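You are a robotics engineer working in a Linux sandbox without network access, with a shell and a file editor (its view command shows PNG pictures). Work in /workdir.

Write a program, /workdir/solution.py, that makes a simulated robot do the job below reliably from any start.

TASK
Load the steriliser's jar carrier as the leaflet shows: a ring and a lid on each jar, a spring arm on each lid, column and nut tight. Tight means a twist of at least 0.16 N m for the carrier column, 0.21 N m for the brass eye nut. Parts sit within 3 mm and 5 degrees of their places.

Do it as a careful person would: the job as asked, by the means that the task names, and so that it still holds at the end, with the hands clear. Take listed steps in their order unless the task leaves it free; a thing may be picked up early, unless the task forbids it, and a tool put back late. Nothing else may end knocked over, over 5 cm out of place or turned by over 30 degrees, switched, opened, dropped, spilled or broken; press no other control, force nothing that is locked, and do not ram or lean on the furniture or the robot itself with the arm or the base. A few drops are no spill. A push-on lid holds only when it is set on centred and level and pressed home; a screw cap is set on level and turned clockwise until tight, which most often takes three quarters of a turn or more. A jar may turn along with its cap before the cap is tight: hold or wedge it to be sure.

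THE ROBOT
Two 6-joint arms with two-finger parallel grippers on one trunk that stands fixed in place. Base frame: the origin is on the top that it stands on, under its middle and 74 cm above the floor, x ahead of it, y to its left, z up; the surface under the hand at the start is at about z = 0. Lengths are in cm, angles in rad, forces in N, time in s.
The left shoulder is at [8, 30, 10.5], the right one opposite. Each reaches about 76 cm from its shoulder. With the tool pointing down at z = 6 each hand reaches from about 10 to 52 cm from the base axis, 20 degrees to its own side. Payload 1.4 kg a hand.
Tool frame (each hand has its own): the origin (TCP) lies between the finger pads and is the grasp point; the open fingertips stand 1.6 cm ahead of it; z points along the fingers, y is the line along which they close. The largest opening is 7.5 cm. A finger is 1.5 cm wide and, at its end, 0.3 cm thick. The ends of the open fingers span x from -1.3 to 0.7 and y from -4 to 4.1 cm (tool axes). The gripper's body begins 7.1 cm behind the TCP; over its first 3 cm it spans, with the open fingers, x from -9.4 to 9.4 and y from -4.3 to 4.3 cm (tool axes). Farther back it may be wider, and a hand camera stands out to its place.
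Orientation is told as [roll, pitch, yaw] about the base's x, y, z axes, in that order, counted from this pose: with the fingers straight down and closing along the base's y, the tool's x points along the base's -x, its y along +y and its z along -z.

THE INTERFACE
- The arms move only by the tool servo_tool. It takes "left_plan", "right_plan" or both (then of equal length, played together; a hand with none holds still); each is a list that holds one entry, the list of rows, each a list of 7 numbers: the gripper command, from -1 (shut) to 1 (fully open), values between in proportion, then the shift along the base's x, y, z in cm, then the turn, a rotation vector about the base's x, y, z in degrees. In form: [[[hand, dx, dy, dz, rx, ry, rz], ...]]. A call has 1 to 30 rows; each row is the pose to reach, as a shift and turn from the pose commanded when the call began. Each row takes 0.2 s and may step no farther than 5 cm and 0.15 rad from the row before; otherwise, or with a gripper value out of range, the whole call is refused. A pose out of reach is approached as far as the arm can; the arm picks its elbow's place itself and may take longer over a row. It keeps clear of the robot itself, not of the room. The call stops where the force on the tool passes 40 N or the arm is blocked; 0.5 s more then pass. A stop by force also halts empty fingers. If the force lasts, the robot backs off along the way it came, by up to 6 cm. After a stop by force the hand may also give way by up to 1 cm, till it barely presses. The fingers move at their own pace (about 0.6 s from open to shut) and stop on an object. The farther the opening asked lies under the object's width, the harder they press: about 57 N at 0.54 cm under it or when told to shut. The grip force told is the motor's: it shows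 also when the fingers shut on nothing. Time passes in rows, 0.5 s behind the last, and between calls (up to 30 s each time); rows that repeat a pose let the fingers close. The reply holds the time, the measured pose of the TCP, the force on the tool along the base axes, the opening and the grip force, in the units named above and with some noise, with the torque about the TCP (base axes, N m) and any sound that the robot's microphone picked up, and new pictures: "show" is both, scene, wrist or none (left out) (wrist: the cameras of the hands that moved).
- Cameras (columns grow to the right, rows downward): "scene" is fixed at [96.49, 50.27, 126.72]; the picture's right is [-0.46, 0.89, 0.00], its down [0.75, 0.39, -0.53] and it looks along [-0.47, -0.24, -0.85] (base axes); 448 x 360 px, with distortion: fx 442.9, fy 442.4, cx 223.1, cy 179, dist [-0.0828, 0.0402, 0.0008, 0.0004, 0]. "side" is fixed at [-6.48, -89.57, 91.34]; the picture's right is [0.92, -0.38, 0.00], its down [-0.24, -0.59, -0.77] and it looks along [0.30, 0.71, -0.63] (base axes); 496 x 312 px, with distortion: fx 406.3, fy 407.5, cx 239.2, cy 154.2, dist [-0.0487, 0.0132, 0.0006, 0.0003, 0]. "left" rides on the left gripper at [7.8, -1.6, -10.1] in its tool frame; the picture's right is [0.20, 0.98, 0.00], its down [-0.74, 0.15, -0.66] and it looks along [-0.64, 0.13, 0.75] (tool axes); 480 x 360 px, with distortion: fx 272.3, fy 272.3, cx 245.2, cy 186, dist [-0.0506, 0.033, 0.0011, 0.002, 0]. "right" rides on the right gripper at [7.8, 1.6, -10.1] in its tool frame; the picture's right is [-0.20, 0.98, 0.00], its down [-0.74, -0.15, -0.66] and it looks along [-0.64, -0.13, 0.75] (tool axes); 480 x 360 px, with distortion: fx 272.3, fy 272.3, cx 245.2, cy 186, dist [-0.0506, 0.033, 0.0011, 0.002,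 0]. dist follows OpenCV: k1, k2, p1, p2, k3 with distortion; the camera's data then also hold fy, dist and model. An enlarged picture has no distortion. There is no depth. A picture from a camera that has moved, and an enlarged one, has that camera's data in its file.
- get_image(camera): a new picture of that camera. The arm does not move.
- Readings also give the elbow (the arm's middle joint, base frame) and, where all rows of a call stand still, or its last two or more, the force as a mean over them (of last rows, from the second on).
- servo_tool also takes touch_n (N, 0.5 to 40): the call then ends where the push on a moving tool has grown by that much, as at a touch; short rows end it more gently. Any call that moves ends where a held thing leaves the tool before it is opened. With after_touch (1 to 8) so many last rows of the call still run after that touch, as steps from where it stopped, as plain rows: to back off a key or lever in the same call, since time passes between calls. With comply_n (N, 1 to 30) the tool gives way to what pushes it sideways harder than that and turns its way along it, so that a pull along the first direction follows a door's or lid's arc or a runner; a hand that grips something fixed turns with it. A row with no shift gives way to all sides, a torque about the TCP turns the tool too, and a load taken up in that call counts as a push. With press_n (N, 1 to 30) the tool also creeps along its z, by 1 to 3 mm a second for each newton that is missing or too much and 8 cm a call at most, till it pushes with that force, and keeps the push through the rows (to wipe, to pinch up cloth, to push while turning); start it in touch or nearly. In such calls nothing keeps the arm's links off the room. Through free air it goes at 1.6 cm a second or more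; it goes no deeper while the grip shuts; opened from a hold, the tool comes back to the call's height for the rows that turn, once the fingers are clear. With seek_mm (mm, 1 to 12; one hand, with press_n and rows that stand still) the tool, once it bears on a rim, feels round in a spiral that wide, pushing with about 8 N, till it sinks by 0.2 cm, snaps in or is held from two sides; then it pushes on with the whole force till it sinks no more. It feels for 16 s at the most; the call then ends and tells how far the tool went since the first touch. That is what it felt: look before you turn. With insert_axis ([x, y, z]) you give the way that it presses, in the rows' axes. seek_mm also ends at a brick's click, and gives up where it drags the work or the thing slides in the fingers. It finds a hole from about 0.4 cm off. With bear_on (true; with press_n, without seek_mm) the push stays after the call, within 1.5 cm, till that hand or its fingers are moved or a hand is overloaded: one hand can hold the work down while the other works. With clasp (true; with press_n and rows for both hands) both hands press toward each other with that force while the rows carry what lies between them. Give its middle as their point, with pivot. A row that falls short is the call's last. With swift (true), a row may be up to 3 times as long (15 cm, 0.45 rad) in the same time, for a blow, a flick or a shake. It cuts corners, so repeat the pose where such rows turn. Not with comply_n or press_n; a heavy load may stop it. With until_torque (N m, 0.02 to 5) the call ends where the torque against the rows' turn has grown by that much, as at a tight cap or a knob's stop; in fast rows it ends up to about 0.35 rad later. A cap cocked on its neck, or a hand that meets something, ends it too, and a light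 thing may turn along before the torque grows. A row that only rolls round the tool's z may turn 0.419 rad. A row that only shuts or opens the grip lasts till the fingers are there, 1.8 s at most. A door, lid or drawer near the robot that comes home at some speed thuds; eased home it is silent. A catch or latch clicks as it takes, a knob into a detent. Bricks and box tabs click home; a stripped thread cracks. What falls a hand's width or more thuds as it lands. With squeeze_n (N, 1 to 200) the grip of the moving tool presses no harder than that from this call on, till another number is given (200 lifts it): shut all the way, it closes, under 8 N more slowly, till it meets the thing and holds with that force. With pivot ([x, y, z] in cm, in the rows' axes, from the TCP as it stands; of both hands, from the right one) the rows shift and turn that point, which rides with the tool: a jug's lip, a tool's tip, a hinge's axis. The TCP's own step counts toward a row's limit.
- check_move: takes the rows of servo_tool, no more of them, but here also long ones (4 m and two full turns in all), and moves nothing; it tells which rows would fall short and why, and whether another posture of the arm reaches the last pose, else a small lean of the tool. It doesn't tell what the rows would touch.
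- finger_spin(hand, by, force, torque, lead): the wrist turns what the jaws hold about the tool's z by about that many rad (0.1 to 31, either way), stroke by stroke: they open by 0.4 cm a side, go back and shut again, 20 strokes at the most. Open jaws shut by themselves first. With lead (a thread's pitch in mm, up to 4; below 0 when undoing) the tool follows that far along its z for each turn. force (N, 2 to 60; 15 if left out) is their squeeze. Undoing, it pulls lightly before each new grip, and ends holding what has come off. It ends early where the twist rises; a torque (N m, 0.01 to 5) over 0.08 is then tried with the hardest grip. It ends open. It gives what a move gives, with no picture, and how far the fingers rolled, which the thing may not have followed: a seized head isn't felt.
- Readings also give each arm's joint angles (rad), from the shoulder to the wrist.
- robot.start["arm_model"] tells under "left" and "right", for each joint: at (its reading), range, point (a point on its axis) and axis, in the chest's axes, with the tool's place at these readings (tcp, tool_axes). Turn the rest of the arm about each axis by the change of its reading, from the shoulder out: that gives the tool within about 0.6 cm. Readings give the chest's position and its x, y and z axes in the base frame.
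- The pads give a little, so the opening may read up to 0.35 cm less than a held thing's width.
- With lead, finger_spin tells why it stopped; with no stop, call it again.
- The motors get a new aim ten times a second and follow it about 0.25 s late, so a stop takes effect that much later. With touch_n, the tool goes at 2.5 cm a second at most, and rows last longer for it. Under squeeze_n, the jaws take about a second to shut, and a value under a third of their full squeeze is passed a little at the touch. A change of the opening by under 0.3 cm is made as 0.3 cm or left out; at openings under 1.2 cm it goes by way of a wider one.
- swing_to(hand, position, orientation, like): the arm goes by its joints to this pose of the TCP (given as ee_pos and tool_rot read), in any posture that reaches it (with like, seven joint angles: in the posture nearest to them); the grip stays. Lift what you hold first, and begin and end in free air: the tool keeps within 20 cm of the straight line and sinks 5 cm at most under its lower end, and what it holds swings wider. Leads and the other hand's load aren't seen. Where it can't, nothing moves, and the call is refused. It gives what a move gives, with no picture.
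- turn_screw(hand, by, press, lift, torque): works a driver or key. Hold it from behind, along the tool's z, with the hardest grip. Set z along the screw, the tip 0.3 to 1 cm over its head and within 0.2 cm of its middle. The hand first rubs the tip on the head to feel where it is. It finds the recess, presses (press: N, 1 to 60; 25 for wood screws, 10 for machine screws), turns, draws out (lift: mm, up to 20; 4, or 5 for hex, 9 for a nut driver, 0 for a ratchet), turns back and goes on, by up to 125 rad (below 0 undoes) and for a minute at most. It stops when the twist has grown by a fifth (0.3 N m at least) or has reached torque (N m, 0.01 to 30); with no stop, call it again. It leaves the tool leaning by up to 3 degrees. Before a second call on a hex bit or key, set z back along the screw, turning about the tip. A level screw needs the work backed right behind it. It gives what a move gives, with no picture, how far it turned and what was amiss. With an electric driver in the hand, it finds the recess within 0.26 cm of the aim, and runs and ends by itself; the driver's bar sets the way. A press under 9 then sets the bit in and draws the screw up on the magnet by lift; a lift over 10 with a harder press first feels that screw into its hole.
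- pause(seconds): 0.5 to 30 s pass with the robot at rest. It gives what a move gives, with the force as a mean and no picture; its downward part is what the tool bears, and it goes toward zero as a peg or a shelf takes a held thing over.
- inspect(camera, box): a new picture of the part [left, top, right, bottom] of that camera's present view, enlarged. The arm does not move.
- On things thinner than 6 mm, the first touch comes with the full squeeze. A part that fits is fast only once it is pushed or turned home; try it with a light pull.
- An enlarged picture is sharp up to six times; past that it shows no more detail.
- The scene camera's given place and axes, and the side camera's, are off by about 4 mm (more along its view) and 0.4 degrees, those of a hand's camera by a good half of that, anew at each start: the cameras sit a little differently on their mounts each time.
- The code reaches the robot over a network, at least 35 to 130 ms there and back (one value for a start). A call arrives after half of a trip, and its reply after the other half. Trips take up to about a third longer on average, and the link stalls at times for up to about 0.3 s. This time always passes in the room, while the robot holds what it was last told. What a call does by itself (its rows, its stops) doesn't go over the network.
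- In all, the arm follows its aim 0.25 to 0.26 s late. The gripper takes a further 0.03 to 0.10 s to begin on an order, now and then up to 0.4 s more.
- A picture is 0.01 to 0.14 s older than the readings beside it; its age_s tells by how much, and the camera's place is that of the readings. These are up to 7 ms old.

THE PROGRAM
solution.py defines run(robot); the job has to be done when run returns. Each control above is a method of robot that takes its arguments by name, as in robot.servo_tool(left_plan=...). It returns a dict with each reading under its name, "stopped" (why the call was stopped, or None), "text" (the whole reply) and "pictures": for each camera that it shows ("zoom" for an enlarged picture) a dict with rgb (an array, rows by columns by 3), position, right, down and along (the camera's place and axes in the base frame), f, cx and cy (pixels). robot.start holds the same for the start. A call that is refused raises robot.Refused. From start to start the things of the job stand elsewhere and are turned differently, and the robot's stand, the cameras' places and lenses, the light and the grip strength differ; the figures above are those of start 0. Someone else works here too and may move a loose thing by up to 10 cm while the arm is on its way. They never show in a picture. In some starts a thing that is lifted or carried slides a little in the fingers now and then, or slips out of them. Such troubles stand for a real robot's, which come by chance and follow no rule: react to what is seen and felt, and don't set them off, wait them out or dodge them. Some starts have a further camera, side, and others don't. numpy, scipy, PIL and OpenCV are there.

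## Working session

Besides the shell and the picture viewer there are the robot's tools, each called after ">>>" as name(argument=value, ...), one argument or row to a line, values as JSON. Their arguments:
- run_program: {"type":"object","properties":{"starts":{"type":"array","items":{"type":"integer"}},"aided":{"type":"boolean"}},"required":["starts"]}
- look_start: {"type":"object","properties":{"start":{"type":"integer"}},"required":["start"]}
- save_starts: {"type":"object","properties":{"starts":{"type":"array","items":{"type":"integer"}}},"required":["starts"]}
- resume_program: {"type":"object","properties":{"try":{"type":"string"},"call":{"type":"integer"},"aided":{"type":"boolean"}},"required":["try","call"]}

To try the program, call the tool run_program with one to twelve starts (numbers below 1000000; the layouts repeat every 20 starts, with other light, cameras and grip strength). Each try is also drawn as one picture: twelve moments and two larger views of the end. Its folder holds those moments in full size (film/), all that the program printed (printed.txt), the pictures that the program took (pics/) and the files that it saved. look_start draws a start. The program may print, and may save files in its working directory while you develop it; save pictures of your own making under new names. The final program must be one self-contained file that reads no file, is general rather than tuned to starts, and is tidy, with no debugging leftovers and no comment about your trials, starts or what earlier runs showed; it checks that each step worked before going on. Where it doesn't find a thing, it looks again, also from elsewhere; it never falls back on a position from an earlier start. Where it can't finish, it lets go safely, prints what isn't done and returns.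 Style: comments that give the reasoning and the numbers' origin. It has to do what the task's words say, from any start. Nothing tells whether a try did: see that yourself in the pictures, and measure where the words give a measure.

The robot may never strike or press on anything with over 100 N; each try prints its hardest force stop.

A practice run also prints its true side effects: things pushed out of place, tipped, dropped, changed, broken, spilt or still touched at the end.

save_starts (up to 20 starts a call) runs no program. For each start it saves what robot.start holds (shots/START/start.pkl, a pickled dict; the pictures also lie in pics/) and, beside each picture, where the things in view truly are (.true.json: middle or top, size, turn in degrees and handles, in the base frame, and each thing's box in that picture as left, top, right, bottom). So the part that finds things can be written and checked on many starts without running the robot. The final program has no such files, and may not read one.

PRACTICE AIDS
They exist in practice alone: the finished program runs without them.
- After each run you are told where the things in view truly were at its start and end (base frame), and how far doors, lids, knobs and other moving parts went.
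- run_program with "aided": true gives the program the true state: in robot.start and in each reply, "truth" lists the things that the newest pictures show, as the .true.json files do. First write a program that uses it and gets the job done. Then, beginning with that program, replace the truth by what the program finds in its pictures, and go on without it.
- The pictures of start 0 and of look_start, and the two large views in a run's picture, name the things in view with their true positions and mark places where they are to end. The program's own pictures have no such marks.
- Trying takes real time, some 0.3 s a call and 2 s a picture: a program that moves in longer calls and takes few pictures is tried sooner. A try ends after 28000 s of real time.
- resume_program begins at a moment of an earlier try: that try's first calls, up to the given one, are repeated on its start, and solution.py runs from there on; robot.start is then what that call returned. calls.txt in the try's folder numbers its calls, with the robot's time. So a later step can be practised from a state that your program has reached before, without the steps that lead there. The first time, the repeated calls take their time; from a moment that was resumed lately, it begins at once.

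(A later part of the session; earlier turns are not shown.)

```bash
cd /workdir; cat src/c_plate.py src/d_calibrate.py src/g_room.py; cat dev/hook.py dev/trace.py dev/mk.sh dev/lg.sh dev/vw.py dev/sub.py dev/ld.py dev/st.py
```

```text
# ---------------------------------------------------------------- the carrier's plate

PLATE_TOP = 0.8
# The plate's holes, measured in pictures from above: a square grid, 2 to 9 cm from the middle.
PITCH = 1.2


def find_holes(view, middle, half):
    """Pixels of dark round spots, 0.5 cm wide and lighter all round, at the plate's height."""
    step, reach = 0.06, 7
    colours, shown, points = view.from_above([*middle[:2], PLATE_TOP], half, step)
    level = np.log(colours.astype(np.float32).mean(2) + 8)
    smooth = cv2.GaussianBlur(level, (0, 0), 2)
    depth = cv2.morphologyEx(smooth, cv2.MORPH_BLACKHAT, cv2.getStructuringElement(cv2.MORPH_ELLIPSE, (13, 13)))
    shown = cv2.erode(shown.astype(np.uint8), np.ones((2 * reach + 1,) * 2), borderValue=0) > 0
    down, across = np.mgrid[-reach:reach + 1, -reach:reach + 1]
    disc = np.hypot(down, across) <= reach + 0.5
    rim = disc & (np.hypot(down, across) > reach - 0.9)
    found = []
    for y, x in zip(*np.nonzero((depth == cv2.dilate(depth, np.ones((11, 11)))) & (depth > 0.1) & shown)):
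        patch = level[y - reach:y + reach + 1, x - reach:x + reach + 1]
        low, around, high = np.percentile(patch[rim], [5, 50, 95])
        dip = around - smooth[y, x]
        if dip > 0.1 and low > around - 0.35 * dip and high < around + 0.5 * dip:
            weight = np.clip((around - patch) / dip - 0.3, 0, 0.5) * disc
            found.append(points[y, x] + step * np.array([(weight * across).sum(), (weight * down).sum(), 0])
                         / weight.sum())
    return view.pixels(np.reshape(found, (-1, 3)))


def grow_grid(spots):
    """The largest set of the points that forms a square grid of the holes' pitch, with grid indices."""
    tree = cKDTree(spots)
    pairs = tree.query_pairs(1.25 * PITCH, output_type="ndarray")
    links = spots[pairs[:, 1]] - spots[pairs[:, 0]]
    good = norm(links) > 0.75 * PITCH
    if good.sum() < 8:
        return None
    angle = np.angle(np.exp(4j * np.arctan2(links[good, 1], links[good, 0])).sum()) / 4
    basis = PITCH * rot(Z * angle)[:2, :2]
    best = None
    for seed in np.argsort(-np.bincount(pairs[good].ravel(), minlength=len(spots)))[:12:3]:
        cells = (spots - spots[seed]) @ np.linalg.inv(basis).T
        for radius in (1.6, 2.5, 4, 6, 9, 13, 16):
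            used = (norm(cells - cells.round()) < 0.22) & (norm(cells) < radius)
            if used.sum() < 4 or np.linalg.matrix_rank(cells[used].round()) < 2:
                break
            if used.sum() < 14:
                warp = np.linalg.lstsq(np.c_[spots[used], np.ones(used.sum())], cells[used].round(), rcond=None)[0]
                cells = np.c_[spots, np.ones(len(spots))] @ warp
            else:
                warp = cv2.findHomography(spots[used], cells[used].round())[0]
                if warp is None:
                    break
                cells = cv2.perspectiveTransform(spots[None], warp)[0]
        else:
            if best is None or used.sum() > len(best[0]):
                best = np.nonzero(used)[0], cells[used].round()
    return best


def fit_camera(view, points, pixels, guess, sureness):
    """The camera's pose among known points, held to a guess by its sureness (cm, rad)."""
    scale = np.repeat(sureness, 3)
    noise = 0.15 * np.sqrt(view.focal[0] / 272)
    misfit = lambda step: np.r_[(view.pixels(points, nudged(guess, step)) - pixels).ravel() / noise, step / scale]
    fit = least_squares(misfit, np.zeros(6), loss="soft_l1", f_scale=1.5, x_scale=[1, 1, 1, 0.05, 0.05, 0.05])
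    return nudged(guess, fit.x), np.median(np.abs(fit.fun[:-6]))


def find_plate(view, middle, half):
    """The plate's pose in a view that shows most of it, good for any error of the camera's pose."""
    pixels = find_holes(view, middle, half)
    grid = grow_grid(view.at_height(pixels, PLATE_TOP)[:, :2]) if len(pixels) > 30 else None
    if grid is None or len(grid[0]) < 30:
        return None
    pixels, cells = pixels[grid[0]], grid[1]
    # Only one place of the middle leaves every hole inside the pattern.
    middles = np.array(list(itertools.product(range(-6, 7), repeat=2))) + cells.mean(0).round()
    radii = norm(cells[None] - middles[:, None]) * PITCH
    inside = (radii > 2.0) & (radii < 9.0)
    second, first = np.argsort(inside.sum(1))[-2:]
    if inside[first].mean() < 0.95 or inside[first].sum() - inside[second].sum() < 2:
        return None
    pixels, points = pixels[inside[first]], (cells - middles[first])[inside[first]] * PITCH
    seen = view.at_height(pixels, PLATE_TOP)[:, :2]
    a, b = (points - points.mean(0)) @ [1, 1j], (seen - seen.mean(0)) @ [1, 1j]
    rotation = rot(Z * np.angle(np.vdot(a, b)))
    plate = frame(np.r_[seen.mean(0), 0] - rotation @ np.r_[points.mean(0), 0], rotation)
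    points = np.c_[points, np.full(len(points), PLATE_TOP)]
    camera, misfit = fit_camera(view, points, pixels, inverse(plate) @ view.pose, (5, 0.3))
    return view.pose @ inverse(camera) if misfit < 1.5 else None


def calibrate(arm, views, plate=None):
    """Fit the arm's errors and its camera's mount to views of the plate; gives its pose and the misfit (cm).

    Each view carries the camera's pose among the plate's holes, which owes nothing to the readings.
    A given plate pose is kept, which puts both arms into one frame."""
    # The camera's mount is off by 2 mm and a quarter of a degree, says the data sheet.
    expected = np.r_[ERROR_SPREAD, [0.15] * 3, [0.004] * 3, [5, 5, 0.3] if plate is None else [1e-3, 1e-3, 1e-5]]
    if plate is None:
        plate = frame(flat(views[0].plate[:3, 3]), rot(Z * bearing(views[0].plate[:3, 0])))
    measured = [inverse(same_way(view.plate, plate)) @ view.pose for view in views]

    def unpack(scaled):
        values = scaled * expected
        return (USUAL_ERRORS + values[:-9], nudged(np.eye(4), values[-9:-3]),
                nudged(plate, [*values[-3:-1], 0, 0, 0, values[-1]]))

    def misfit(scaled):
        errors, mount, where = unpack(scaled)
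        rows = []
        for view, camera in zip(views, measured):
            tool = arm.true_chain(view.q, errors)[0]
            seen = where @ camera @ inverse(view.on_tool @ mount)
            rows += [(tool[:3, 3] - seen[:3, 3]) / 0.05, rotvec(tool @ inverse(seen)) / (0.12 * DEG)]
        return np.r_[np.ravel(rows), scaled]

    fit = least_squares(misfit, np.zeros(len(expected)), max_nfev=15)
    arm.errors, arm.mount, where = unpack(fit.x)
    return where, 0.05 * np.sqrt(np.mean(fit.fun[:-len(expected)] ** 2))


def same_way(pose, like):
    """The pose of a thing with four equal sides, counted from the side that is nearest to another pose's."""
    quarters = round(wrap(bearing(like[:3, 0]) - bearing(pose[:3, 0])) / (np.pi / 2))
    return pose @ frame(rotation=rot(Z * quarters * np.pi / 2))


# ---------------------------------------------------------------- getting about

MAT_TOP = 0.8
TALLEST = 8.5  # a jar that stands askew on a mat


class Ground:
    """The table from above, in cells of 0.5 cm: the mats, tall things (leaflet, cloth), and clear ground."""
    step = 0.5
    points = np.stack(np.broadcast_arrays(np.arange(-10, 72, step)[:, None], np.arange(-50, 88, step), 0.0), -1)

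    def __init__(self, mats, tall, clear):
        self.to_mat, self.to_tall, self.to_clear = map(self.distances, (mats, tall, clear))

    def distances(self, region):
        """For each cell the distance to a region, counted below zero inside it."""
        outside = lambda mask: np.minimum(cv2.distanceTransform(mask.astype(np.uint8), cv2.DIST_L2, 5), 200)
        return self.step * (outside(~region) - outside(region))

    def at(self, field, points):
        cells = ((points[..., :2] - self.points[0, 0, :2]) / self.step).round().astype(int)
        cells = np.clip(cells, 0, np.array(field.shape) - 1)
        return field[cells[..., 0], cells[..., 1]]

    def height(self, points):
        return MAT_TOP * (self.at(self.to_mat, points) < 0)

    def distance(self, points):
        beside, above = self.at(self.to_mat, points), points[..., 2] - MAT_TOP
        to_mat = np.hypot(np.maximum(beside, 0), np.maximum(above, 0)) + np.minimum(np.maximum(beside, above), 0)
        return np.minimum(points[..., 2], to_mat)


class Room:
    """What is known to stand on the table, and ways for the arms that keep clear of it."""

    def __init__(self, arms):
        self.arms, self.parts = arms, []
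        self.ground = None
        self.unknown = TALLEST  # while a part is missing from the map, anything this high may stand anywhere

    def clearance(self, arm, poses, balls, skip=None, arms=True):
        """For each pose of an arm's tool, the least gap between these balls and anything else."""
        points = np.einsum("pij,bj->pbi", np.array(poses)[:, :3], np.c_[balls[:, :3], np.ones(len(balls))])
        gaps = [norm(points[..., :2]) - 5, points[..., 2] - self.unknown]  # the first is the robot's pole
        if self.ground is not None:
            # Tall things are mapped with all that they hide, so they are shunned but forbid nothing.
            to_tall = self.ground.at(self.ground.to_tall, points) - balls[:, 3]
            gaps += [self.ground.distance(points), np.maximum(to_tall, 0.9 + 0.06 * np.maximum(to_tall, -9)) + balls[:, 3]]
        low, high = points.min((0, 1)), points.max((0, 1))
        gaps += [part.distance(points) for part in self.parts
                 if part is not skip and norm(part.middle - np.clip(part.middle, low, high)) < part.radius + 10]
        for other in self.arms:
            # The robot's own guard stops an arm well before it meets the other one.
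            gaps.append(norm(points - other.foot - Z * np.clip(points[..., 2:], 0, 11)) - (5.5 if other is arm else 12))
            if arms and other is not arm:
                pose, joints, _ = other.true_chain(other.q)
                line = np.r_[joints[1:], [pose[:3, 3]]]
                gaps.append(cKDTree(np.linspace(line[:-1], line[1:], 5).reshape(-1, 3)).query(points)[0] - 12)
        return (np.min(gaps, 0) - balls[:, 3]).min(1)

    def awkwardness(self, arm, tools, part, width, rise=2.5):
        """What speaks against taking or leaving a part at each of these tool poses; infinite if it can't be done."""
        leeway = np.min([arm.leeway(drawn_back(tools, *way)) for way in ((0, 0), (3, 0.5), (0, rise))], 0)
        costs, reached = np.full(len(tools), np.inf), leeway > 0.06
        if reached.any():
            balls, tools = hand_balls(width), tools[reached]
            tips = balls[:, 2] > -1  # these are meant to come close to the ground
            hand = np.minimum(*(self.clearance(arm, drawn_back(tools, back), balls[~tips], part, False) for back in (0, 3)))
            fingers = self.clearance(arm, tools, balls[tips], part, False)
            cost = (np.maximum(2 - hand, 0) ** 2 + 2 * np.maximum(0.8 - fingers, 0) ** 2
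                    + 4 * np.maximum(0.35 - leeway[reached], 0))
            costs[reached] = np.where((hand > 0.3) & (fingers > -0.25), cost, np.inf)
        return costs

    @staticmethod
    def escapes(arm, q):
        """Postures that lead away from one: back along the fingers, and up, leaning outward as far as it takes."""
        pose = arm.true_chain(q)[0]
        outward = flat(pose[:3, 3] - arm.foot)
        leans = [rot(cross(unit(outward), Z) * lean * DEG) @ pose[:3, :3] for lean in (0, 8, 16, 25, 35, -10, -20)]
        choices = [[drawn_back(pose, back)] for back in (3, 7)]
        for height, reach in itertools.product((0, 10, 14, 18, 22), {norm(outward), np.clip(norm(outward), 24, 33)}):
            position = arm.foot + reach * unit(outward) + Z * max(height, pose[2, 3] + 2.5)
            if height == 0 or height > pose[2, 3] + 4:
                choices.append([frame(position, lean) for lean in leans])
        found = []
        for poses in map(np.array, choices):
            found += [arm.solve(goal, q) for goal in poses[arm.leeway(poses) > 0.04][:1]]
        return [q for q in found if q is not None]

    def route(self, arm, goal):
        """Joint angles along a short way to a posture, with 2 cm to everything if that can be; None if there is none."""
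        nodes = np.array([arm.q, goal, *self.escapes(arm, arm.q), *self.escapes(arm, goal)])
        ends = np.array([arm.true_chain(q)[0] for q in nodes[:2]])
        end_gaps = self.clearance(arm, ends, arm.balls, arm.held)
        # About how far (cm) the hand moves; the last term keeps the number of corners down.
        costs = norm((nodes[:, None] - nodes) * [36, 30, 24, 15, 12, 12]) + 1
        checked = {}
        while True:
            lengths, toward = dijkstra(costs, indices=1, return_predecessors=True)
            if np.isinf(lengths[0]):
                return None
            legs = [(0, toward[0])]
            while legs[-1][1] != 1:
                legs.append((legs[-1][1], toward[legs[-1][1]]))
            if all(leg in checked for leg in legs):
                return [q for leg in legs for q in checked[leg]]
            for a, b in set(legs) - set(checked):
                path = np.linspace(nodes[a], nodes[b], int(costs[a, b] / 2.5) + 2)
                poses = np.array([arm.true_chain(q)[0] for q in path])
                gaps = self.clearance(arm, poses, arm.balls, arm.held)
                # Next to either end the way needs no more room than that end has.
                near = np.min(end_gaps + 0.3 * norm(poses[:, None, :3, 3] - ends[:, :3, 3]), 1)
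                checked[a, b], checked[b, a] = path[1:], path[-2::-1]
                costs[a, b] = costs[b, a] = (np.inf if np.any(gaps < np.minimum(0.3, near - 0.4)) else
                                             costs[a, b] + 25 * np.maximum(np.minimum(2, near) - gaps, 0).sum())

    def travel(self, arm, goal):
        """Go to these joint angles; tells whether there was a way."""
        for _ in range(3):
            path = self.route(arm, goal)
            if path is None:
                return False
            arm.follow(path)
            if np.abs(arm.q - goal).max() < 0.12:
                return True
        return False


# ======================= dev only
import pickle, time, os, re
np.set_printoptions(precision=2, suppress=True, linewidth=220)
VIEWS=[0]; TRUTH=[None]; TAG=['']
_look=Arm.look
class _R:
    def __init__(s,robot): s.__dict__['r']=robot; s.__dict__['n']=0
    def __getattr__(s,k):
        f=getattr(s.r,k)
        if k in('start','Refused'): return f
        def g(**kw):
            r=f(**kw); s.__dict__['n']+=1
            if r.get('truth') is not None: TRUTH[0]=r['truth']
            if r.get('stopped'): log('   [%s stopped: %s]'%(k,r['stopped']))
            if k=='servo_tool' and re.search('short|reach|itself|clear|ound|thud|crack|click',r['text']): log('   [call %d text: %s]'%(s.n,' '.join(l for l in r['text'].split('\n') if not re.match('(left_|right_|clock|chest|truth)',l))[:400]))
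            return r
        return g
def _look2(self,*a,**k):
    v=_look(self,*a,**k); VIEWS[0]+=1
< truncated lines 282-283 >
...png',v.rgb)[1],free=cv2.imencode('.png',v.free)[1],side=self.side,width=self.width,truth=TRUTH[0],tag=TAG[0],call=getattr(self.robot,'n',0),errors=self.errors,tool=self.pose,mount=self.mount,told=self.told)
    pickle.dump(d,open('views_%03d.pkl'%VIEWS[0],'wb')); v.n=VIEWS[0]
    return v
Arm.look=_look2
def things(name,r=None): return [t for t in (r or TRUTH[0]) if name in t['name']]
def show(a,tag=''):
    T=a.pose; print(tag,'#%d'%a.robot.n,'t',a.reply.get('clock'),'tip',T[:3,3],'z',T[:3,2],'F',a.force,'T',a.torque,'w',a.width,'gf',a.reply[a.side+'_finger_force'])
def snap(robot,name,P,w=14,cam='scene'):
    v=View(robot.start['pictures'][cam]); u=v.pixels(np.array(P,float)); s=w*v.focal[0]/norm(v.pose[:3,3]-P)
    s=max(s,v.size[0]/6); sz=np.array([s,s*v.size[1]/v.size[0]]); c=np.clip(u-sz/2,0,v.size-sz)
    r=robot.inspect(camera=cam,box=[int(x) for x in (*c,*(c+sz))]); cv2.imwrite(name+'.png',r['pictures']['zoom']['rgb'][:,:,::-1]); return r
def jgo(a,q,**k):
    n=int(np.abs(q-a.q).max()/0.1)+1
    return a.follow([a.q+(q-a.q)*(i+1)/n for i in range(n)],**k)

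KNAMES={'base':Plate,'cherry':Jar,'jar ring':Ring,'jar lid':Lid,'spring':Spring,'column':Column,'nut':Nut}
def true_frame(job,T):
    """base frame -> calibrated frame, through the plate"""
    b=things('base',T)[0]; P=frame([*b['centre'][:2],0],rot(Z*b['yaw']*DEG))
    return same_way(job.plate.pose,P)@inverse(P)

def save(job,tag=''):
    arms=(job.left,job.right); r=job.robot; keep=[(a.robot,a.reply) for a in arms]
    job.robot=None
    for a in arms: a.robot=None; a.reply={k:v for k,v in a.reply.items() if k!='pictures'}
    import io
    class P(pickle.Pickler):
        def persistent_id(s,o): return o.__name__ if isinstance(o,type) and globals().get(o.__name__) is o and o.__module__==Job.__module__ else None
    f=open('state_%04d.pkl'%r.n,'wb'); P(f).dump((job,r.start,r.n,TRUTH[0])); f.close()
    job.robot=r
    for a,(x,y) in zip(arms,keep): a.robot,a.reply=x,y
def load(robot,path):
    class U(pickle.Unpickler):
        def persistent_load(s,n): return globals()[n]
    job,start,n,TRUTH[0]=U(open(path,'rb')).load()
    robot.__dict__['start']=start; robot.__dict__['n']=n; job.robot=job.left.robot=job.right.robot=robot
    return job

LOGF=open('log.txt','a',buffering=1); JOB=[None]
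def log(*a):
    r=JOB[0].robot if JOB[0] else None
    print('#%d v%d'%(r.n if r else 0,VIEWS[0]),*a,file=LOGF)
def traced(cls,name,before=None,after=None):
    f=getattr(cls,name)
    def g(s,*a,**k):
        x=before(s,*a,**k) if before else None
        try: r=f(s,*a,**k)
        except Failed as e:
            if not getattr(e,'logged',0): log('!!',name,type(e).__name__,e); e.logged=1
            raise
        if after: after(s,x,r,*a,**k)
        return r
    setattr(cls,name,g)
def near_truth(job,part):
    if not TRUTH[0] or not hasattr(job,'W'): return ''
    c=[t for t in TRUTH[0] if [k for n,k in KNAMES.items() if n in t['name']][0] is type(part)]
    if not c: return ''
    t=min(c,key=lambda t:norm(place(job.W,np.array(t['centre']))-part.middle))
    return 'err %s true tilt %s'%(part.middle-place(job.W,np.array(t['centre'])),t.get('tilt'))
SC=[0]; _fe=fit_edges
def tilt(p): return between(p.axis,Z)/DEG
def obs_after(s,x,r,arm,part,*a):
    sc=agreement(type(part),part.pose,[LAST[0]])
    log('   see',part.name,'held' if part is arm.held else '',r,'%.2f'%sc,'moved',part.middle-x[0],'%.1fdeg'%(between(part.axis,x[1])/DEG),'tilt %.1f'%tilt(part),near_truth(s,part))
LAST=[None]; _l3=Arm.look
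def _look3(s,*a,**k): LAST[0]=_l3(s,*a,**k); return LAST[0]
Arm.look=_look3
for n in('observe','observe_loaded'): traced(Scout,n,lambda s,arm,part,*a:(part.middle,part.axis),obs_after)
traced(Scout,'observe_plate',lambda s,a:s.plate.pose,lambda s,x,r,a:log('   plate',s.plate.pose[:3,3]-x[:3,3],'%.1fdeg'%(rotvec(s.plate.pose@inverse(x))[2]/DEG),'%.2f'%agreement(Plate,s.plate.pose,[LAST[0]])))
traced(Scout,'confirm',lambda s,p,v:p.middle,lambda s,x,r,p,v:log('  confirm',p.name,r,'%.2f'%agreement(type(p),p.pose,[LAST[0]]),p.middle,'moved %.1f'%norm(p.middle-x),'tilt %.1f'%tilt(p),near_truth(s,p)))
traced(Scout,'calibrate_arm',None,lambda s,x,r,a,*k:log('calibrated',a.side,r is not None and r[:3,3]))
traced(Scout,'search',lambda s,p:log('SEARCH',p.name,p.middle))
traced(Scout,'survey',lambda s:log('SURVEY'))
traced(Job,'take',lambda s,a,p,g:log(' take',a.side,p.name,p.middle,'lean %.0f'%(between(-g[:3,2],Z)/DEG),'tool z',(p.pose@g)[:3,2]),lambda s,x,r,a,p,g:log('  took',a.held is not None,'w',a.width,a.held and a.hold[:3,3]-inverse(g)[:3,3]))
traced(Job,'set_down',lambda s,a,g:log(' set down',a.held.name))
traced(Job,'line_up',None,lambda s,x,r,a,seat:r or log('  line_up FAILED'))
for n in('lower','hook'): traced(Job,n,lambda s,a,seat:log(' put',seat.kind.name),lambda s,x,r,a,seat:log('  lowered',r,place(a.pose,a.hold[:3,3])-seat.pose[:3,3],a.force))
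def chk(s,x,r,seat,p): log(' check',p.name,seat.part is p,'off',p.pose[:3,3]-seat.pose[:3,3],'%.1fdeg'%(norm(rotvec(p.pose@inverse(seat.home(p.pose))))/DEG))
traced(Job,'check',None,chk)
TZ=[]
_rd=Job.run_down
def rd(arm,tools):
    TZ.clear(); r=_rd(arm,tools); log('  stroke',len(tools),r,np.array(TZ),[(t['yaw'],t['centre'][2]) for t in TRUTH[0] or [] if re.search('base|column|nut|spring',t['name'])]); return r
Job.run_down=staticmethod(rd)
traced(Job,'tighten',lambda *a:TZ.clear(),lambda s,x,r,a,p:log('  tighten',r,np.array(TZ),a.force))
traced(Arm,'line',None,lambda s,x,r,*a,**k:TZ.append(s.torque[2]))
def edge_after(s,x,r,goal,point=np.zeros(3),*a,**k):
    if s.held: log('      edge',((place(s.pose,point)-place(goal,point))*10).round(1),'z %.2f'%place(s.pose,point)[2],s.force)
traced(Arm,'edge_to',None,edge_after)
_fill=Job.fill
def fill(s,seat):
    s.step=getattr(s,'step',0)+1; s.filled=getattr(s,'filled',[])
    if s.step<=len(s.filled): return s.filled[s.step-1]
    if s.step>LAST_STEP[0]: raise Failed('dev stop')
    save(s); log('FILL',s.step,seat.kind.name,'t=%s'%s.left.reply.get('clock')); r=_fill(s,seat); s.filled.append(r); return r
Job.fill=fill; LAST_STEP=[99]
def make(robot):
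    job=JOB[0]=_Job(robot); job.robot=robot; return job
_Job=Job
def cal_after(s,x,r):
    if TRUTH[0] and things('base'): s.W=true_frame(s,TRUTH[0])
traced(Scout,'calibrate_arms',None,cal_after)
_run=run; _init=Scout.__init__
def init(s,robot): _init(s,robot); s.robot=robot; JOB[0]=s
Scout.__init__=init
def final(robot):
    r=robot.get_image(camera='scene')
    if JOB[0].plate is not None: snap(robot,'end',JOB[0].plate.middle+4*Z,26)
def run(robot):
    robot=_R(robot); TRUTH[0]=robot.start.get('truth'); _run(robot); final(robot)
def resume(robot,path):
    job=JOB[0]=load(robot,path); job.step=0; return job
#!/bin/bash
# usage: mk.sh [extra files]  : src/*.py + hook + extras
cd /workdir; cat src/*.py dev/hook.py "$@" > solution.py; python3 -c "import ast;ast.parse(open('solution.py').read())"
# lg.sh run from-pattern n [edge]
f=$(ls -d /workdir/runs/$1*|tail -1)/log.txt
if [ -n "$4" ]; then cat $f; else grep -v "      edge" $f; fi | sed -n "/$2/,\$p" | head -${3:-40} | sed 's/  */ /g; s/\[ /[/g; s/ \]/]/g; s/true tilt/tt/; s/0\.\([0-9]\)/.\1/g' | cut -c1-190
exec(open('/workdir/dev/ld.py').read())
# vw.py cols scale run:n,n,n ...
ims=[];L=[]
for a in sys.argv[3:]:
    run,ns=a.split(':')
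    for n in ns.split(','): ims.append(bgr(lv(run,int(n)))); L.append(run[-2:]+':'+n)
cv2.imwrite('/workdir/v/a.png',mont(ims,int(sys.argv[1]),float(sys.argv[2]),L))
def sub(f,a,b,n=1):
    f='/workdir/src/'+[x for x in __import__('os').listdir('/workdir/src') if x.startswith(f)][0]
    s=open(f).read(); assert s.count(a)>=1,(f,a); open(f,'w').write(s.replace(a,b) if n==0 else s.replace(a,b,n))
def between(f,a,b,new):
    f='/workdir/src/'+[x for x in __import__('os').listdir('/workdir/src') if x.startswith(f)][0]
    s=open(f).read(); i=s.index(a); j=s.index(b,i) if b else len(s); open(f,'w').write(s[:i]+new+s[j:])
import glob,pickle,os,sys
sys.path.insert(0,'/workdir/dev')
for _f in sorted(glob.glob('/workdir/src/*.py')): exec(compile(open(_f).read(),_f,'exec'))
np.set_printoptions(precision=2, suppress=True, linewidth=220)
from mont import mont
def lv(run,n=None):
    f=run if n is None else '%s/views_%03d.pkl'%(rn(run),n)
    d=pickle.load(open(f,'rb')); v=View.__new__(View); v.__dict__.update(d)
    v.rgb=cv2.imdecode(d['png'],1); v.free=cv2.imdecode(d['free'],0); v.n=int(f[-7:-4]); v.file=f; return v
def rn(run):
    return run if '/' in run else sorted(glob.glob('/workdir/runs/%s*'%run))[-1]
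def lvs(run): return [lv(f) for f in sorted(glob.glob(rn(run)+'/views_*.pkl'))]
class Fake:
    def __init__(s,i): s.start=pickle.load(open('/workdir/shots/%d/start.pkl'%(i%20),'rb'))
def bgr(v,mask=True):
    im=v.rgb[:,:,::-1].copy()
    if mask: cv2.drawContours(im,cv2.findContours(v.free,cv2.RETR_LIST,cv2.CHAIN_APPROX_NONE)[0],-1,(255,0,255),1)
    return im
def things(name,tr): return [t for t in tr if name in t['name']]
_lv=lv
def lv(*a):
    v=_lv(*a); v.slopes={}; return v
KNAMES={'base':Plate,'cherry':Jar,'jar ring':Ring,'jar lid':Lid,'spring':Spring,'column':Column,'nut':Nut}
def kind_of(name): return [k for n,k in KNAMES.items() if n in name][0]
def draw(v,kind,pose,S=2,enh=False,crop=True,col=(0,255,255)):
    im=bgr(v,0)
    if enh:
        f=im.astype(np.float32); b=cv2.GaussianBlur(f,(0,0),15); im=np.clip(128+(cv2.GaussianBlur(f,(0,0),.7)-b)*3+(b-128)*.6,0,255).astype(np.uint8)
    u=v.pixels(place(pose,kind(pose).hull)); c=(u.min(0)+u.max(0))/2; w=(u.max(0)-u.min(0)).max()*1.15
    N=int(240*S); s=N/w; M=np.array([[s,0,N/2-s*c[0]],[0,s,N/2-s*c[1]]])
    im=cv2.warpAffine(im,M,(N,N),flags=cv2.INTER_CUBIC)
    sh=np.r_[kind.outline,kind.details]
    for p in showing(sh,pose,v)[2]: cv2.circle(im,tuple((16*(M@np.r_[p,1])).round().astype(int)),int(10*S),col,-1,cv2.LINE_AA,4)
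    return im
def groups(run):
    W=pickle.load(open(rn(run)+'/W.pkl','rb')); vs=[v for v in lvs(run) if v.tag not in('cal','survey')]; out=[]
    for t in W['T']:
        c=place(W['W'],np.array(t['centre'])); g=[v for v in vs if v.tag==t['name']]
        g=[v for v in g if min((x for x in W['T'] if x['name']==t['name']),key=lambda x:norm(v.pixels(place(W['W'],np.array(x['centre'])))-v.size/2)) is t]
        if g: out.append((kind_of(t['name']),t,c,g))
    return out
class Dummy: pass
def state(run,k=-1):
    f=sorted(glob.glob(rn(run)+'/state_*.pkl'))[k]
    class U(pickle.Unpickler):
        def persistent_load(s,n): return globals().get(n,Dummy)
    job,start,n,T=U(open(f,'rb')).load(); job.start=start
    tr={}
    T=truth(int(rn(run).split('start')[-1])) if 0 else T
    return job,T
def true_frame(job,T):
    b=things('base',T)[0]; P=frame([*b['centre'][:2],0],rot(Z*b['yaw']*DEG))
    return same_way(job.plate.pose,P)@inverse(P)
```

```bash
cd /workdir; ls runs | tail -8; bash dev/lg.sh 032_start28 "FILL 6" 70 e; echo; bash dev/lg.sh 032_start21 "FILL 6" 50 e
```

```text
031_start28
031_start29
031_start30
031_start31
032_start21
032_start25
032_start28
032_start29
#526 v111 FILL 6 ring t=982.0
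#526 v111 take left ring [25.3 3.27 1.74] lean 0 tool z [0. -.02 -1.]
#529 v112 see ring True .85 moved [0. .1 .06] 1.0deg tilt .3 err [-0. -.09 0.] tt 0
#531 v113 see ring True .84 moved [-.08 -.08 .01] .1deg tilt .3 err [-.08 -.17 .01] tt 0
#538 v114 see ring held True .79 moved [.18 .09 -.01] 1.8deg tilt 2.2 err [-.06 -.04 .04] tt 2
#538 v114 took True w .66 [.02 -0. .18]
#538 v114 put ring
#541 v115 plate [.06 -.13 -0.] .0deg .44
#542 v116 see ring held True .72 moved [.08 .02 .01] 1.0deg tilt 15.1 err [.03 .04 0.] tt 16
#543 v117 see jar None .39 moved [-.09 .01 -0.] .0deg tilt .1 err [.08 .01 -.02] tt 0
#544 v117 edge [.4 -1. .7] z 7.93 [0. -.2 .1]
#545 v117 edge [.4 -1.3 1.] z 7.56 [-.2 -.6 .5]
#546 v117 edge [.2 .1 .8] z 7.24 [.1 .4 -.2]
#547 v117 edge [-.4 .2 -.4] z 6.97 [0. -.3 .5]
#548 v117 edge [-.6 -.2 0.] z 6.96 [-.7 -.6 .8]
#548 v117 lowered True [.06 .02 .72] [-.7 -.6 .8]
#552 v118 plate [1.2 -.32 .02] -.1deg .42
#553 v119 see ring True .68 moved [.17 -.02 .01] .5deg tilt .5 err [.05 -.11 -.06] tt 0
#553 v119 check ring False off [-1.02 .31 -.01] .5deg
#553 v119 take left ring [32.39 17.78 6.94] lean 0 tool z [.01 -0. -1.]
#556 v120 see ring True .70 moved [-.11 -.06 -.09] 2.2deg tilt 2.3 err [-.06 -.17 -.15] tt 0
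#556 v120 took False w 2.03 None
#556 v120 take left ring [32.27 17.72 6.85] lean 10 tool z [.06 -.21 -.98]
#559 v121 see ring True .65 moved [.07 .04 .09] 1.8deg tilt .5 err [.02 -.13 -.06] tt 0
#561 v122 see ring True .61 moved [0. .02 .01] .2deg tilt .6 err [.02 -.11 -.05] tt 0
#569 v122 !! take Lost the ring is not where it was
#569 v122 SEARCH ring [32.35 17.78 6.95]
#582 v128 confirm ring True .77 [32.21 17.71 6.98] moved .1 tilt 1.0 err [-.02 -.09 -.02] tt 0
#582 v128 take left ring [32.21 17.71 6.98] lean 0 tool z [-.01 .02 -1.]
#585 v129 see ring True .69 moved [.01 .01 -.06] 2.7deg tilt 1.9 err [-.01 -.07 -.08] tt 0
#587 v130 see ring True .63 moved [-.01 -.12 -.03] .7deg tilt 1.6 err [-.02 -.19 -.12] tt 0
#595 v130 !! take Lost the ring is not where it was
#595 v130 SEARCH ring [32.21 17.6 6.88]
#608 v136 confirm ring True .78 [32.16 17.76 7.02] moved .1 tilt 1.5 err [-.07 -.14 .02] tt 0
#608 v136 take left ring [32.16 17.76 7.02] lean 0 tool z [-.02 .02 -1.]
#611 v137 see ring True .72 moved [.09 .02 -.11] 3.4deg tilt 2.2 err [.02 -.11 -.1] tt 0
#613 v138 see ring True .63 moved [-.02 -.02 -.02] .7deg tilt 1.5 err [-0. -.14 -.12] tt 0
#621 v138 !! take Lost the ring is not where it was
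#621 v138 SEARCH ring [32.23 17.76 6.88]
#634 v144 confirm ring True .75 [32.23 17.8 7.02] moved .1 tilt 1.1 err [-0. 0. .02] tt 0
#634 v144 take left ring [32.23 17.8 7.02] lean 10 tool z [.03 -.17 -.99]
#637 v145 see ring True .69 moved [.05 -.06 -.07] 1.2deg tilt .3 err [.05 -.05 -.05] tt 0
#639 v146 see ring True .62 moved [.01 .02 0.] .2deg tilt .5 err [.06 -.04 -.05] tt 0
#647 v146 !! take Lost the ring is not where it was
#647 v146 SEARCH ring [32.29 17.76 6.95]
#660 v152 confirm ring True .78 [32.18 17.68 6.86] moved .1 tilt 1.3 err [-.04 -.12 -.14] tt 0
#660 v152 take left ring [32.18 17.68 6.86] lean 10 tool z [-.03 -.18 -.98]
#663 v153 see ring True .66 moved [.06 -.01 -0.] .9deg tilt 1.4 err [.01 -.12 -.14] tt 0
#665 v154 see ring True .63 moved [-.08 -.04 .05] .4deg tilt 1.2 err [-.07 -.16 -.09] tt 0
#673 v154 !! take Lost the ring is not where it was
#673 v154 SEARCH ring [32.16 17.64 6.91]
#686 v160 confirm ring True .78 [32.26 17.6 6.96] moved .3 tilt .8 err [.03 -.09 -.04] tt 0
#686 v160 take left ring [32.26 17.6 6.96] lean 0 tool z [0. .01 -1.]
#689 v161 see ring True .65 moved [.04 .07 -.08] 1.7deg tilt .9 err [.07 -.02 -.12] tt 0
#691 v162 see ring True .59 moved [-.03 -.07 -.01] .1deg tilt 1.0 err [.04 -.09 -.13] tt 0
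#699 v162 !! take Lost the ring is not where it was
#699 v162 SEARCH ring [32.27 17.6 6.87]
#712 v168 confirm ring True .78 [32.26 17.64 6.97] moved .2 tilt 1.1 err [-.07 -.05 -.03] tt 0
#712 v168 take left ring [32.26 17.64 6.97] lean 0 tool z [0. -.02 -1.]
#715 v169 see ring True .64 moved [.09 -0. -.09] .6deg tilt 1.6 err [.02 -.05 -.12] tt 0
#717 v170 see ring True .55 moved [-.02 -.02 -0.] .5deg tilt 1.0 err [0. -.08 -.12] tt 0
#725 v170 !! take Lost the ring is not where it was
#725 v170 SEARCH ring [32.33 17.62 6.88]
#738 v176 confirm ring True .78 [32.3 17.74 6.97] moved .1 tilt .4 err [-.03 -.05 -.03] tt 0
#738 v176 take left ring [32.3 17.74 6.97] lean 0 tool z [-0. .01 -1.]
#741 v177 see ring True .73 moved [.05 -.02 -.09] 2.7deg tilt 2.2 err [.01 -.07 -.12] tt 0
#741 v177 took False w 2.06 None
#741 v177 take left ring [32.34 17.73 6.88] lean 0 tool z [.01 -.04 -1.]
#744 v178 see ring True .73 moved [.06 .02 -.01] 1.5deg tilt .9 err [.07 -.05 -.13] tt 0
#744 v178 took False w 2.06 None

#448 v114 FILL 6 ring t=868.0
#448 v114 take left ring [28.08 4.52 1.57] lean 0 tool z [.03 .01 -1.]
#451 v115 see ring True .88 moved [-.05 -.01 .21] 1.6deg tilt .6 err [-.06 -.05 -.02] tt 0
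#453 v116 see ring True .87 moved [-.06 -.08 -.01] .2deg tilt .6 err [-.12 -.13 -.04] tt 0
#460 v117 see ring held True .86 moved [.04 .07 .11] 6.2deg tilt 6.3 err [-.1 -.11 -.06] tt 5
#460 v117 took True w .74 [-.01 .05 .1]
#460 v117 put ring
#463 v118 plate [.04 -.03 -.04] -.1deg .49
#464 v119 see ring held True .76 moved [-.02 -.02 0.] .4deg tilt 14.5 err [0. -.03 -.06] tt 15
#465 v120 see jar None .23 moved [-.01 -.03 0.] .0deg tilt .2 err [.08 .3 -0.] tt 0
#466 v120 edge [.4 -.2 .3] z 7.95 [1.8 -1. -.1]
#467 v120 edge [-.5 .5 -.8] z 7.44 [.7 -.6 0.]
#468 v120 edge [-.7 -0. -.5] z 7.18 [2. -1.1 .9]
#469 v120 edge [-.8 .4 1.5] z 7.22 [.9 .3 -.6]
#470 v120 edge [-.7 0. -.5] z 6.98 [0. -2.1 -.8]
#470 v120 lowered True [.06 -.03 .73] [0. -2.1 -.8]
#474 v121 plate [.01 -.03 0.] -.0deg .52
#475 v122 see ring True .80 moved [-.02 -.1 .59] 12.1deg tilt 12.1 err [.08 0. .03] tt 13
#475 v122 check ring False off [-.01 -.09 .58] 12.1deg
#475 v122 take left ring [38.27 2.93 7.53] lean 20 tool z [.34 .08 -.94]
#478 v123 see ring True .80 moved [-.07 .03 -.03] 1.3deg tilt 13.1 err [.01 .03 -0.] tt 13
#478 v123 took False w 2.03 None
#478 v123 take left ring [38.2 2.95 7.5] lean 30 tool z [.52 .08 -.85]
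#481 v124 see ring True .77 moved [.05 .05 -.02] .1deg tilt 13.1 err [.06 .08 -.02] tt 13
#481 v124 took False w 2.03 None
```

```bash
cd /workdir; bash dev/lg.sh 032_start28 "FILL 1" 130
```

```text
#129 v57 FILL 1 column t=247.8
#129 v57 take left column [17.3 53.42 1.74] lean 60 tool z [-.35 -.36 -.87]
#133 v58 see column True .67 moved [-.02 .09 -.17] 1.5deg tilt 89.0 err [-.16 .19 .17] tt 90
#136 v59 see column True .65 moved [-.01 .02 .01] .2deg tilt 89.0 err [-.17 .21 .18] tt 90
#143 v60 see column held True .68 moved [.01 0. -.12] .3deg tilt 89.3 err [-.15 .17 .17] tt 90
#143 v60 took True w 2.48 [-.09 -.01 .41]
#143 v60 set down column
#145 v61 see column held True .64 moved [.15 .01 -.08] .9deg tilt 1.4 err [.05 .19 .16] tt 0
#152 v62 see column True .56 moved [.23 .09 .02] 1.6deg tilt 1.6 err [.2 .34 .02] tt 0
#152 v62 take left column [26.23 53.59 6.12] lean 0 tool z [-.03 0. -1.]
#155 v63 see column True .44 moved [-.18 -.1 .03] 1.6deg tilt .5 err [.01 .24 .05] tt 0
#158 v64 see column True .52 moved [.03 -.06 .03] .3deg tilt .2 err [.04 .18 .08] tt 0
#165 v65 see column held True .60 moved [-.09 .1 .03] .6deg tilt .4 err [-.02 .25 .2] tt 0
#165 v65 took True w 2.69 [.07 .07 .11]
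#165 v65 put column
#168 v66 plate [-.01 .04 .01] .1deg .57
#169 v67 see column held True .54 moved [-.02 .02 -.02] .1deg tilt .1 err [-.05 .07 -.02] tt 1
#175 v67 lowered True [.02 .02 .32] [.1 -.3 1.1]
#179 v68 plate [.1 -.12 -.01] -.0deg .58
#180 v69 see column True .47 moved [.11 -.1 .3] .3deg tilt .3 err [-.01 -.06 -.1] tt 0
#180 v69 check column True off [.03 .03 0.] .0deg
#183 v70 plate [.02 .11 -.06] .2deg .57
#196 v70 stroke 18 False [.05 .04 .03 .06 .02 .07 .05 .09 .08] [(8.0, 1.0), (7.0, 1.5), (9.0, 6.4), (155.0, 2.2)]
#201 v71 plate [-.04 -.01 .04] -.5deg .57
#213 v71 stroke 18 False [.01 .06 .07 .09 .05 .05 .05 .01 .02] [(8.0, 1.0), (7.0, 1.5), (-157.0, 6.4), (155.0, 2.2)]
#218 v72 plate [.09 .09 -.01] -.2deg .58
#232 v72 stroke 18 False [.09 .07 .05 .04 .02 .01 .03 .05 .01] [(8.0, 1.0), (7.0, 1.5), (3.0, 6.3), (155.0, 2.2)]
#237 v73 plate [0. .02 .01] .0deg .58
#250 v73 stroke 18 False [.03 .03 .04 .05 -.01 .03 .06 .05 .08] [(7.0, 1.0), (7.0, 1.5), (-14.0, 6.3), (155.0, 2.2)]
#255 v74 plate [.02 .05 -.01] -.2deg .56
#267 v74 stroke 18 False [.03 .02 .03 .04 .03 .04 .04 .05 .05] [(7.0, 1.0), (7.0, 1.5), (51.0, 6.2), (155.0, 2.2)]
#272 v75 plate [.03 .05 .01] -.2deg .58
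#284 v75 stroke 18 False [.04 .05 .03 .07 .06 .05 .01 .07 .04] [(7.0, 1.0), (7.0, 1.5), (-117.0, 6.1), (155.0, 2.2)]
#289 v76 plate [.06 .05 -.02] -.1deg .58
#299 v76 stroke 18 True [-.01 .11 .15 .18] [(2.0, 1.0), (7.0, 1.5), (175.0, 6.1), (155.0, 2.2)]
#303 v77 plate [.02 .18 .03] -5.2deg .55
#321 v77 tighten False [.12 .11 .08 .09 .03 .02 .02 .04 -.13 -.14 -.1 -.04 .07 .19] [.2 .4 8.]
#325 v78 plate [.04 .03 -.01] .1deg .52
#329 v78 stroke 18 True [-.08 .32] [(-2.0, 1.0), (7.0, 1.5), (162.0, 6.1), (155.0, 2.2)]
#333 v79 plate [.09 .1 -0.] -4.4deg .53
#353 v79 tighten False [.19 .22 .23 .14 .21 .16 .21 .13 .18 .14 .15 .18 .19 .11] [.7 0. 8.1]
#357 v80 plate [.01 -.08 -.01] -.2deg .53
#362 v80 stroke 18 True [.07 .3] [(-7.0, 1.0), (7.0, 1.5), (157.0, 6.1), (155.0, 2.2)]
#366 v81 plate [.05 .13 .02] -4.5deg .54
#383 v81 tighten False [.2 .19 .18 .19 .19 .23 .19 .22 .18 .16 .18 .18 .18 .13] [.6 -1.7 8.1]
#387 v82 plate [0. .02 -0.] -.0deg .53
#393 v82 stroke 18 True [.01 .24] [(-12.0, 1.0), (7.0, 1.5), (153.0, 6.1), (155.0, 2.2)]
#397 v83 plate [-.11 .12 -.01] -4.7deg .53
#405 v83 tighten True [.26 .3] [-1.6 -.5 7.]
#408 v83 FILL 2 jar t=784.4
#408 v83 take left jar [22.66 41.98 4.22] lean 0 tool z [.01 .02 -1.]
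#412 v84 see jar True .44 moved [-.08 -.04 -.11] 1.9deg tilt 1.0 err [-.06 .17 -.19] tt 0
#414 v85 see jar True .44 moved [-0. -.06 -.02] .9deg tilt .5 err [-.06 .1 -.21] tt 0
#420 v86 see jar held True .42 moved [.11 -.07 .02] .2deg tilt .6 err [.04 .07 -.19] tt 0
#420 v86 took True w 5.35 [-.13 .07 -.11]
#420 v86 put jar
#423 v87 plate [-.05 -.18 .04] -.2deg .51
#424 v88 see jar held True .41 moved [.01 .05 -.06] .3deg tilt .1 err [.02 -.09 -.15] tt 0
#430 v88 lowered True [.11 .04 -.08] [-.5 -.5 -1.5]
#434 v89 plate [.09 .03 -.01] .2deg .55
#435 v90 see jar True .49 moved [-0. .1 -.22] .8deg tilt .8 err [.11 -.06 -.21] tt 0
#435 v90 check jar True off [-.07 .09 0.] .0deg
#435 v90 FILL 3 jar t=829.1
#435 v90 take left jar [13.8 68.85 3.6] lean 0 tool z [.02 .1 -.99]
#439 v91 see jar True .45 moved [-.01 .08 -.02] 4.6deg tilt 1.6 err [-.18 .38 .08] tt 0
#442 v92 see jar True .41 moved [.04 -.09 -.09] .7deg tilt 1.1 err [-.14 .29 -.01] tt 0
#449 v93 see jar held True .40 moved [.02 .04 .01] 1.2deg tilt 1.1 err [-.06 .34 -.01] tt 1
#449 v93 took True w 5.35 [-.09 .04 .08]
#449 v93 put jar
#453 v94 plate [-.08 .05 .04] -.2deg .39
#454 v95 see jar held True .40 moved [.05 .07 .07] .3deg tilt 1.1 err [.04 -.04 -.18] tt 2
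#460 v95 lowered True [-.03 -.03 -.13] [0. -1.2 -1.7]
#464 v96 plate [.08 -0. -.03] .0deg .46
#465 v97 see jar True .42 moved [-.11 -.07 -.15] 1.3deg tilt 1.3 err [-.03 -.04 -.1] tt 0
#465 v97 check jar True off [-.27 -.09 0.] .0deg
#465 v97 FILL 4 jar t=878.5
#465 v97 take left jar [34.83 65.01 4.4] lean 10 tool z [.14 .13 -.98]
#468 v98 see jar True .53 moved [.28 .11 -.09] 1.2deg tilt 1.2 err [.27 .24 .01] tt 0
#473 v99 see jar True .48 moved [-.04 .06 .1] .6deg tilt 1.1 err [.22 .3 .11] tt 0
#480 v100 see jar held True .50 moved [-.02 -.04 -.02] .7deg tilt .4 err [.13 .29 .12] tt 0
#480 v100 took True w 5.32 [.32 -.05 .85]
#480 v100 put jar
#484 v101 plate [-.1 -.09 -.01] -.1deg .36
#485 v102 see jar held True .39 moved [.09 .19 -.45] 2.2deg tilt 2.6 err [-.06 -.09 .02] tt 2
#491 v102 lowered True [-.02 -.02 .08] [1. -.6 1.7]
#495 v103 plate [-0. .04 -.04] .2deg .43
#496 v104 see jar True .47 moved [.04 -0. -.05] 2.1deg tilt 2.1 err [-.07 -.12 -.08] tt 0
#496 v104 check jar True off [.03 -.16 0.] .0deg
#496 v104 FILL 5 jar t=929.2
#496 v104 take left jar [46.35 67.59 4.11] lean 30 tool z [.12 .49 -.86]
#501 v105 see jar True .44 moved [.12 .01 .49] 1.1deg tilt 1.4 err [.12 .43 .31] tt 0
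#504 v106 see jar True .45 moved [-.15 .01 .01] .3deg tilt 1.7 err [-.04 .45 .31] tt 0
#511 v107 see jar held True .45 moved [.07 -.09 .04] 1.1deg tilt 2.4 err [.08 .35 .4] tt 1
#511 v107 took True w 5.35 [-.44 -.06 -.52]
#511 v107 put jar
#514 v108 plate [.08 .07 .13] -.1deg .39
#515 v109 see jar held True .42 moved [.1 .02 .01] 1.8deg tilt 1.4 err [.05 -.1 -.05] tt 1
#521 v109 lowered True [-.04 -.1 -.12] [1.4 .4 .2]
#525 v110 plate [-.01 .09 -.11] .1deg .45
#526 v111 see jar True .37 moved [-.05 .02 -.22] 1.2deg tilt 1.2 err [-.02 .13 -.15] tt 0
#526 v111 check jar True off [.03 -.12 0.] .0deg
#526 v111 FILL 6 ring t=982.0
#526 v111 take left ring [25.3 3.27 1.74] lean 0 tool z [0. -.02 -1.]
#529 v112 see ring True .85 moved [0. .1 .06] 1.0deg tilt .3 err [-0. -.09 0.] tt 0
#531 v113 see ring True .84 moved [-.08 -.08 .01] .1deg tilt .3 err [-.08 -.17 .01] tt 0
#538 v114 see ring held True .79 moved [.18 .09 -.01] 1.8deg tilt 2.2 err [-.06 -.04 .04] tt 2
#538 v114 took True w .66 [.02 -0. .18]
#538 v114 put ring
#541 v115 plate [.06 -.13 -0.] .0deg .44
#542 v116 see ring held True .72 moved [.08 .02 .01] 1.0deg tilt 15.1 err [.03 .04 0.] tt 16
#543 v117 see jar None .39 moved [-.09 .01 -0.] .0deg tilt .1 err [.08 .01 -.02] tt 0
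#548 v117 lowered True [.06 .02 .72] [-.7 -.6 .8]
#552 v118 plate [1.2 -.32 .02] -.1deg .42
#553 v119 see ring True .68 moved [.17 -.02 .01] .5deg tilt .5 err [.05 -.11 -.06] tt 0
#553 v119 check ring False off [-1.02 .31 -.01] .5deg
#553 v119 take left ring [32.39 17.78 6.94] lean 0 tool z [.01 -0. -1.]
#556 v120 see ring True .70 moved [-.11 -.06 -.09] 2.2deg tilt 2.3 err [-.06 -.17 -.15] tt 0
#556 v120 took False w 2.03 None
#556 v120 take left ring [32.27 17.72 6.85] lean 10 tool z [.06 -.21 -.98]
#559 v121 see ring True .65 moved [.07 .04 .09] 1.8deg tilt .5 err [.02 -.13 -.06] tt 0
#561 v122 see ring True .61 moved [0. .02 .01] .2deg tilt .6 err [.02 -.11 -.05] tt 0
#569 v122 !! take Lost the ring is not where it was
#569 v122 SEARCH ring [32.35 17.78 6.95]
#582 v128 confirm ring True .77 [32.21 17.71 6.98] moved .1 tilt 1.0 err [-.02 -.09 -.02] tt 0
#582 v128 take left ring [32.21 17.71 6.98] lean 0 tool z [-.01 .02 -1.]
#585 v129 see ring True .69 moved [.01 .01 -.06] 2.7deg tilt 1.9 err [-.01 -.07 -.08] tt 0
#587 v130 see ring True .63 moved [-.01 -.12 -.03] .7deg tilt 1.6 err [-.02 -.19 -.12] tt 0
#595 v130 !! take Lost the ring is not where it was
#595 v130 SEARCH ring [32.21 17.6 6.88]
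#608 v136 confirm ring True .78 [32.16 17.76 7.02] moved .1 tilt 1.5 err [-.07 -.14 .02] tt 0
```

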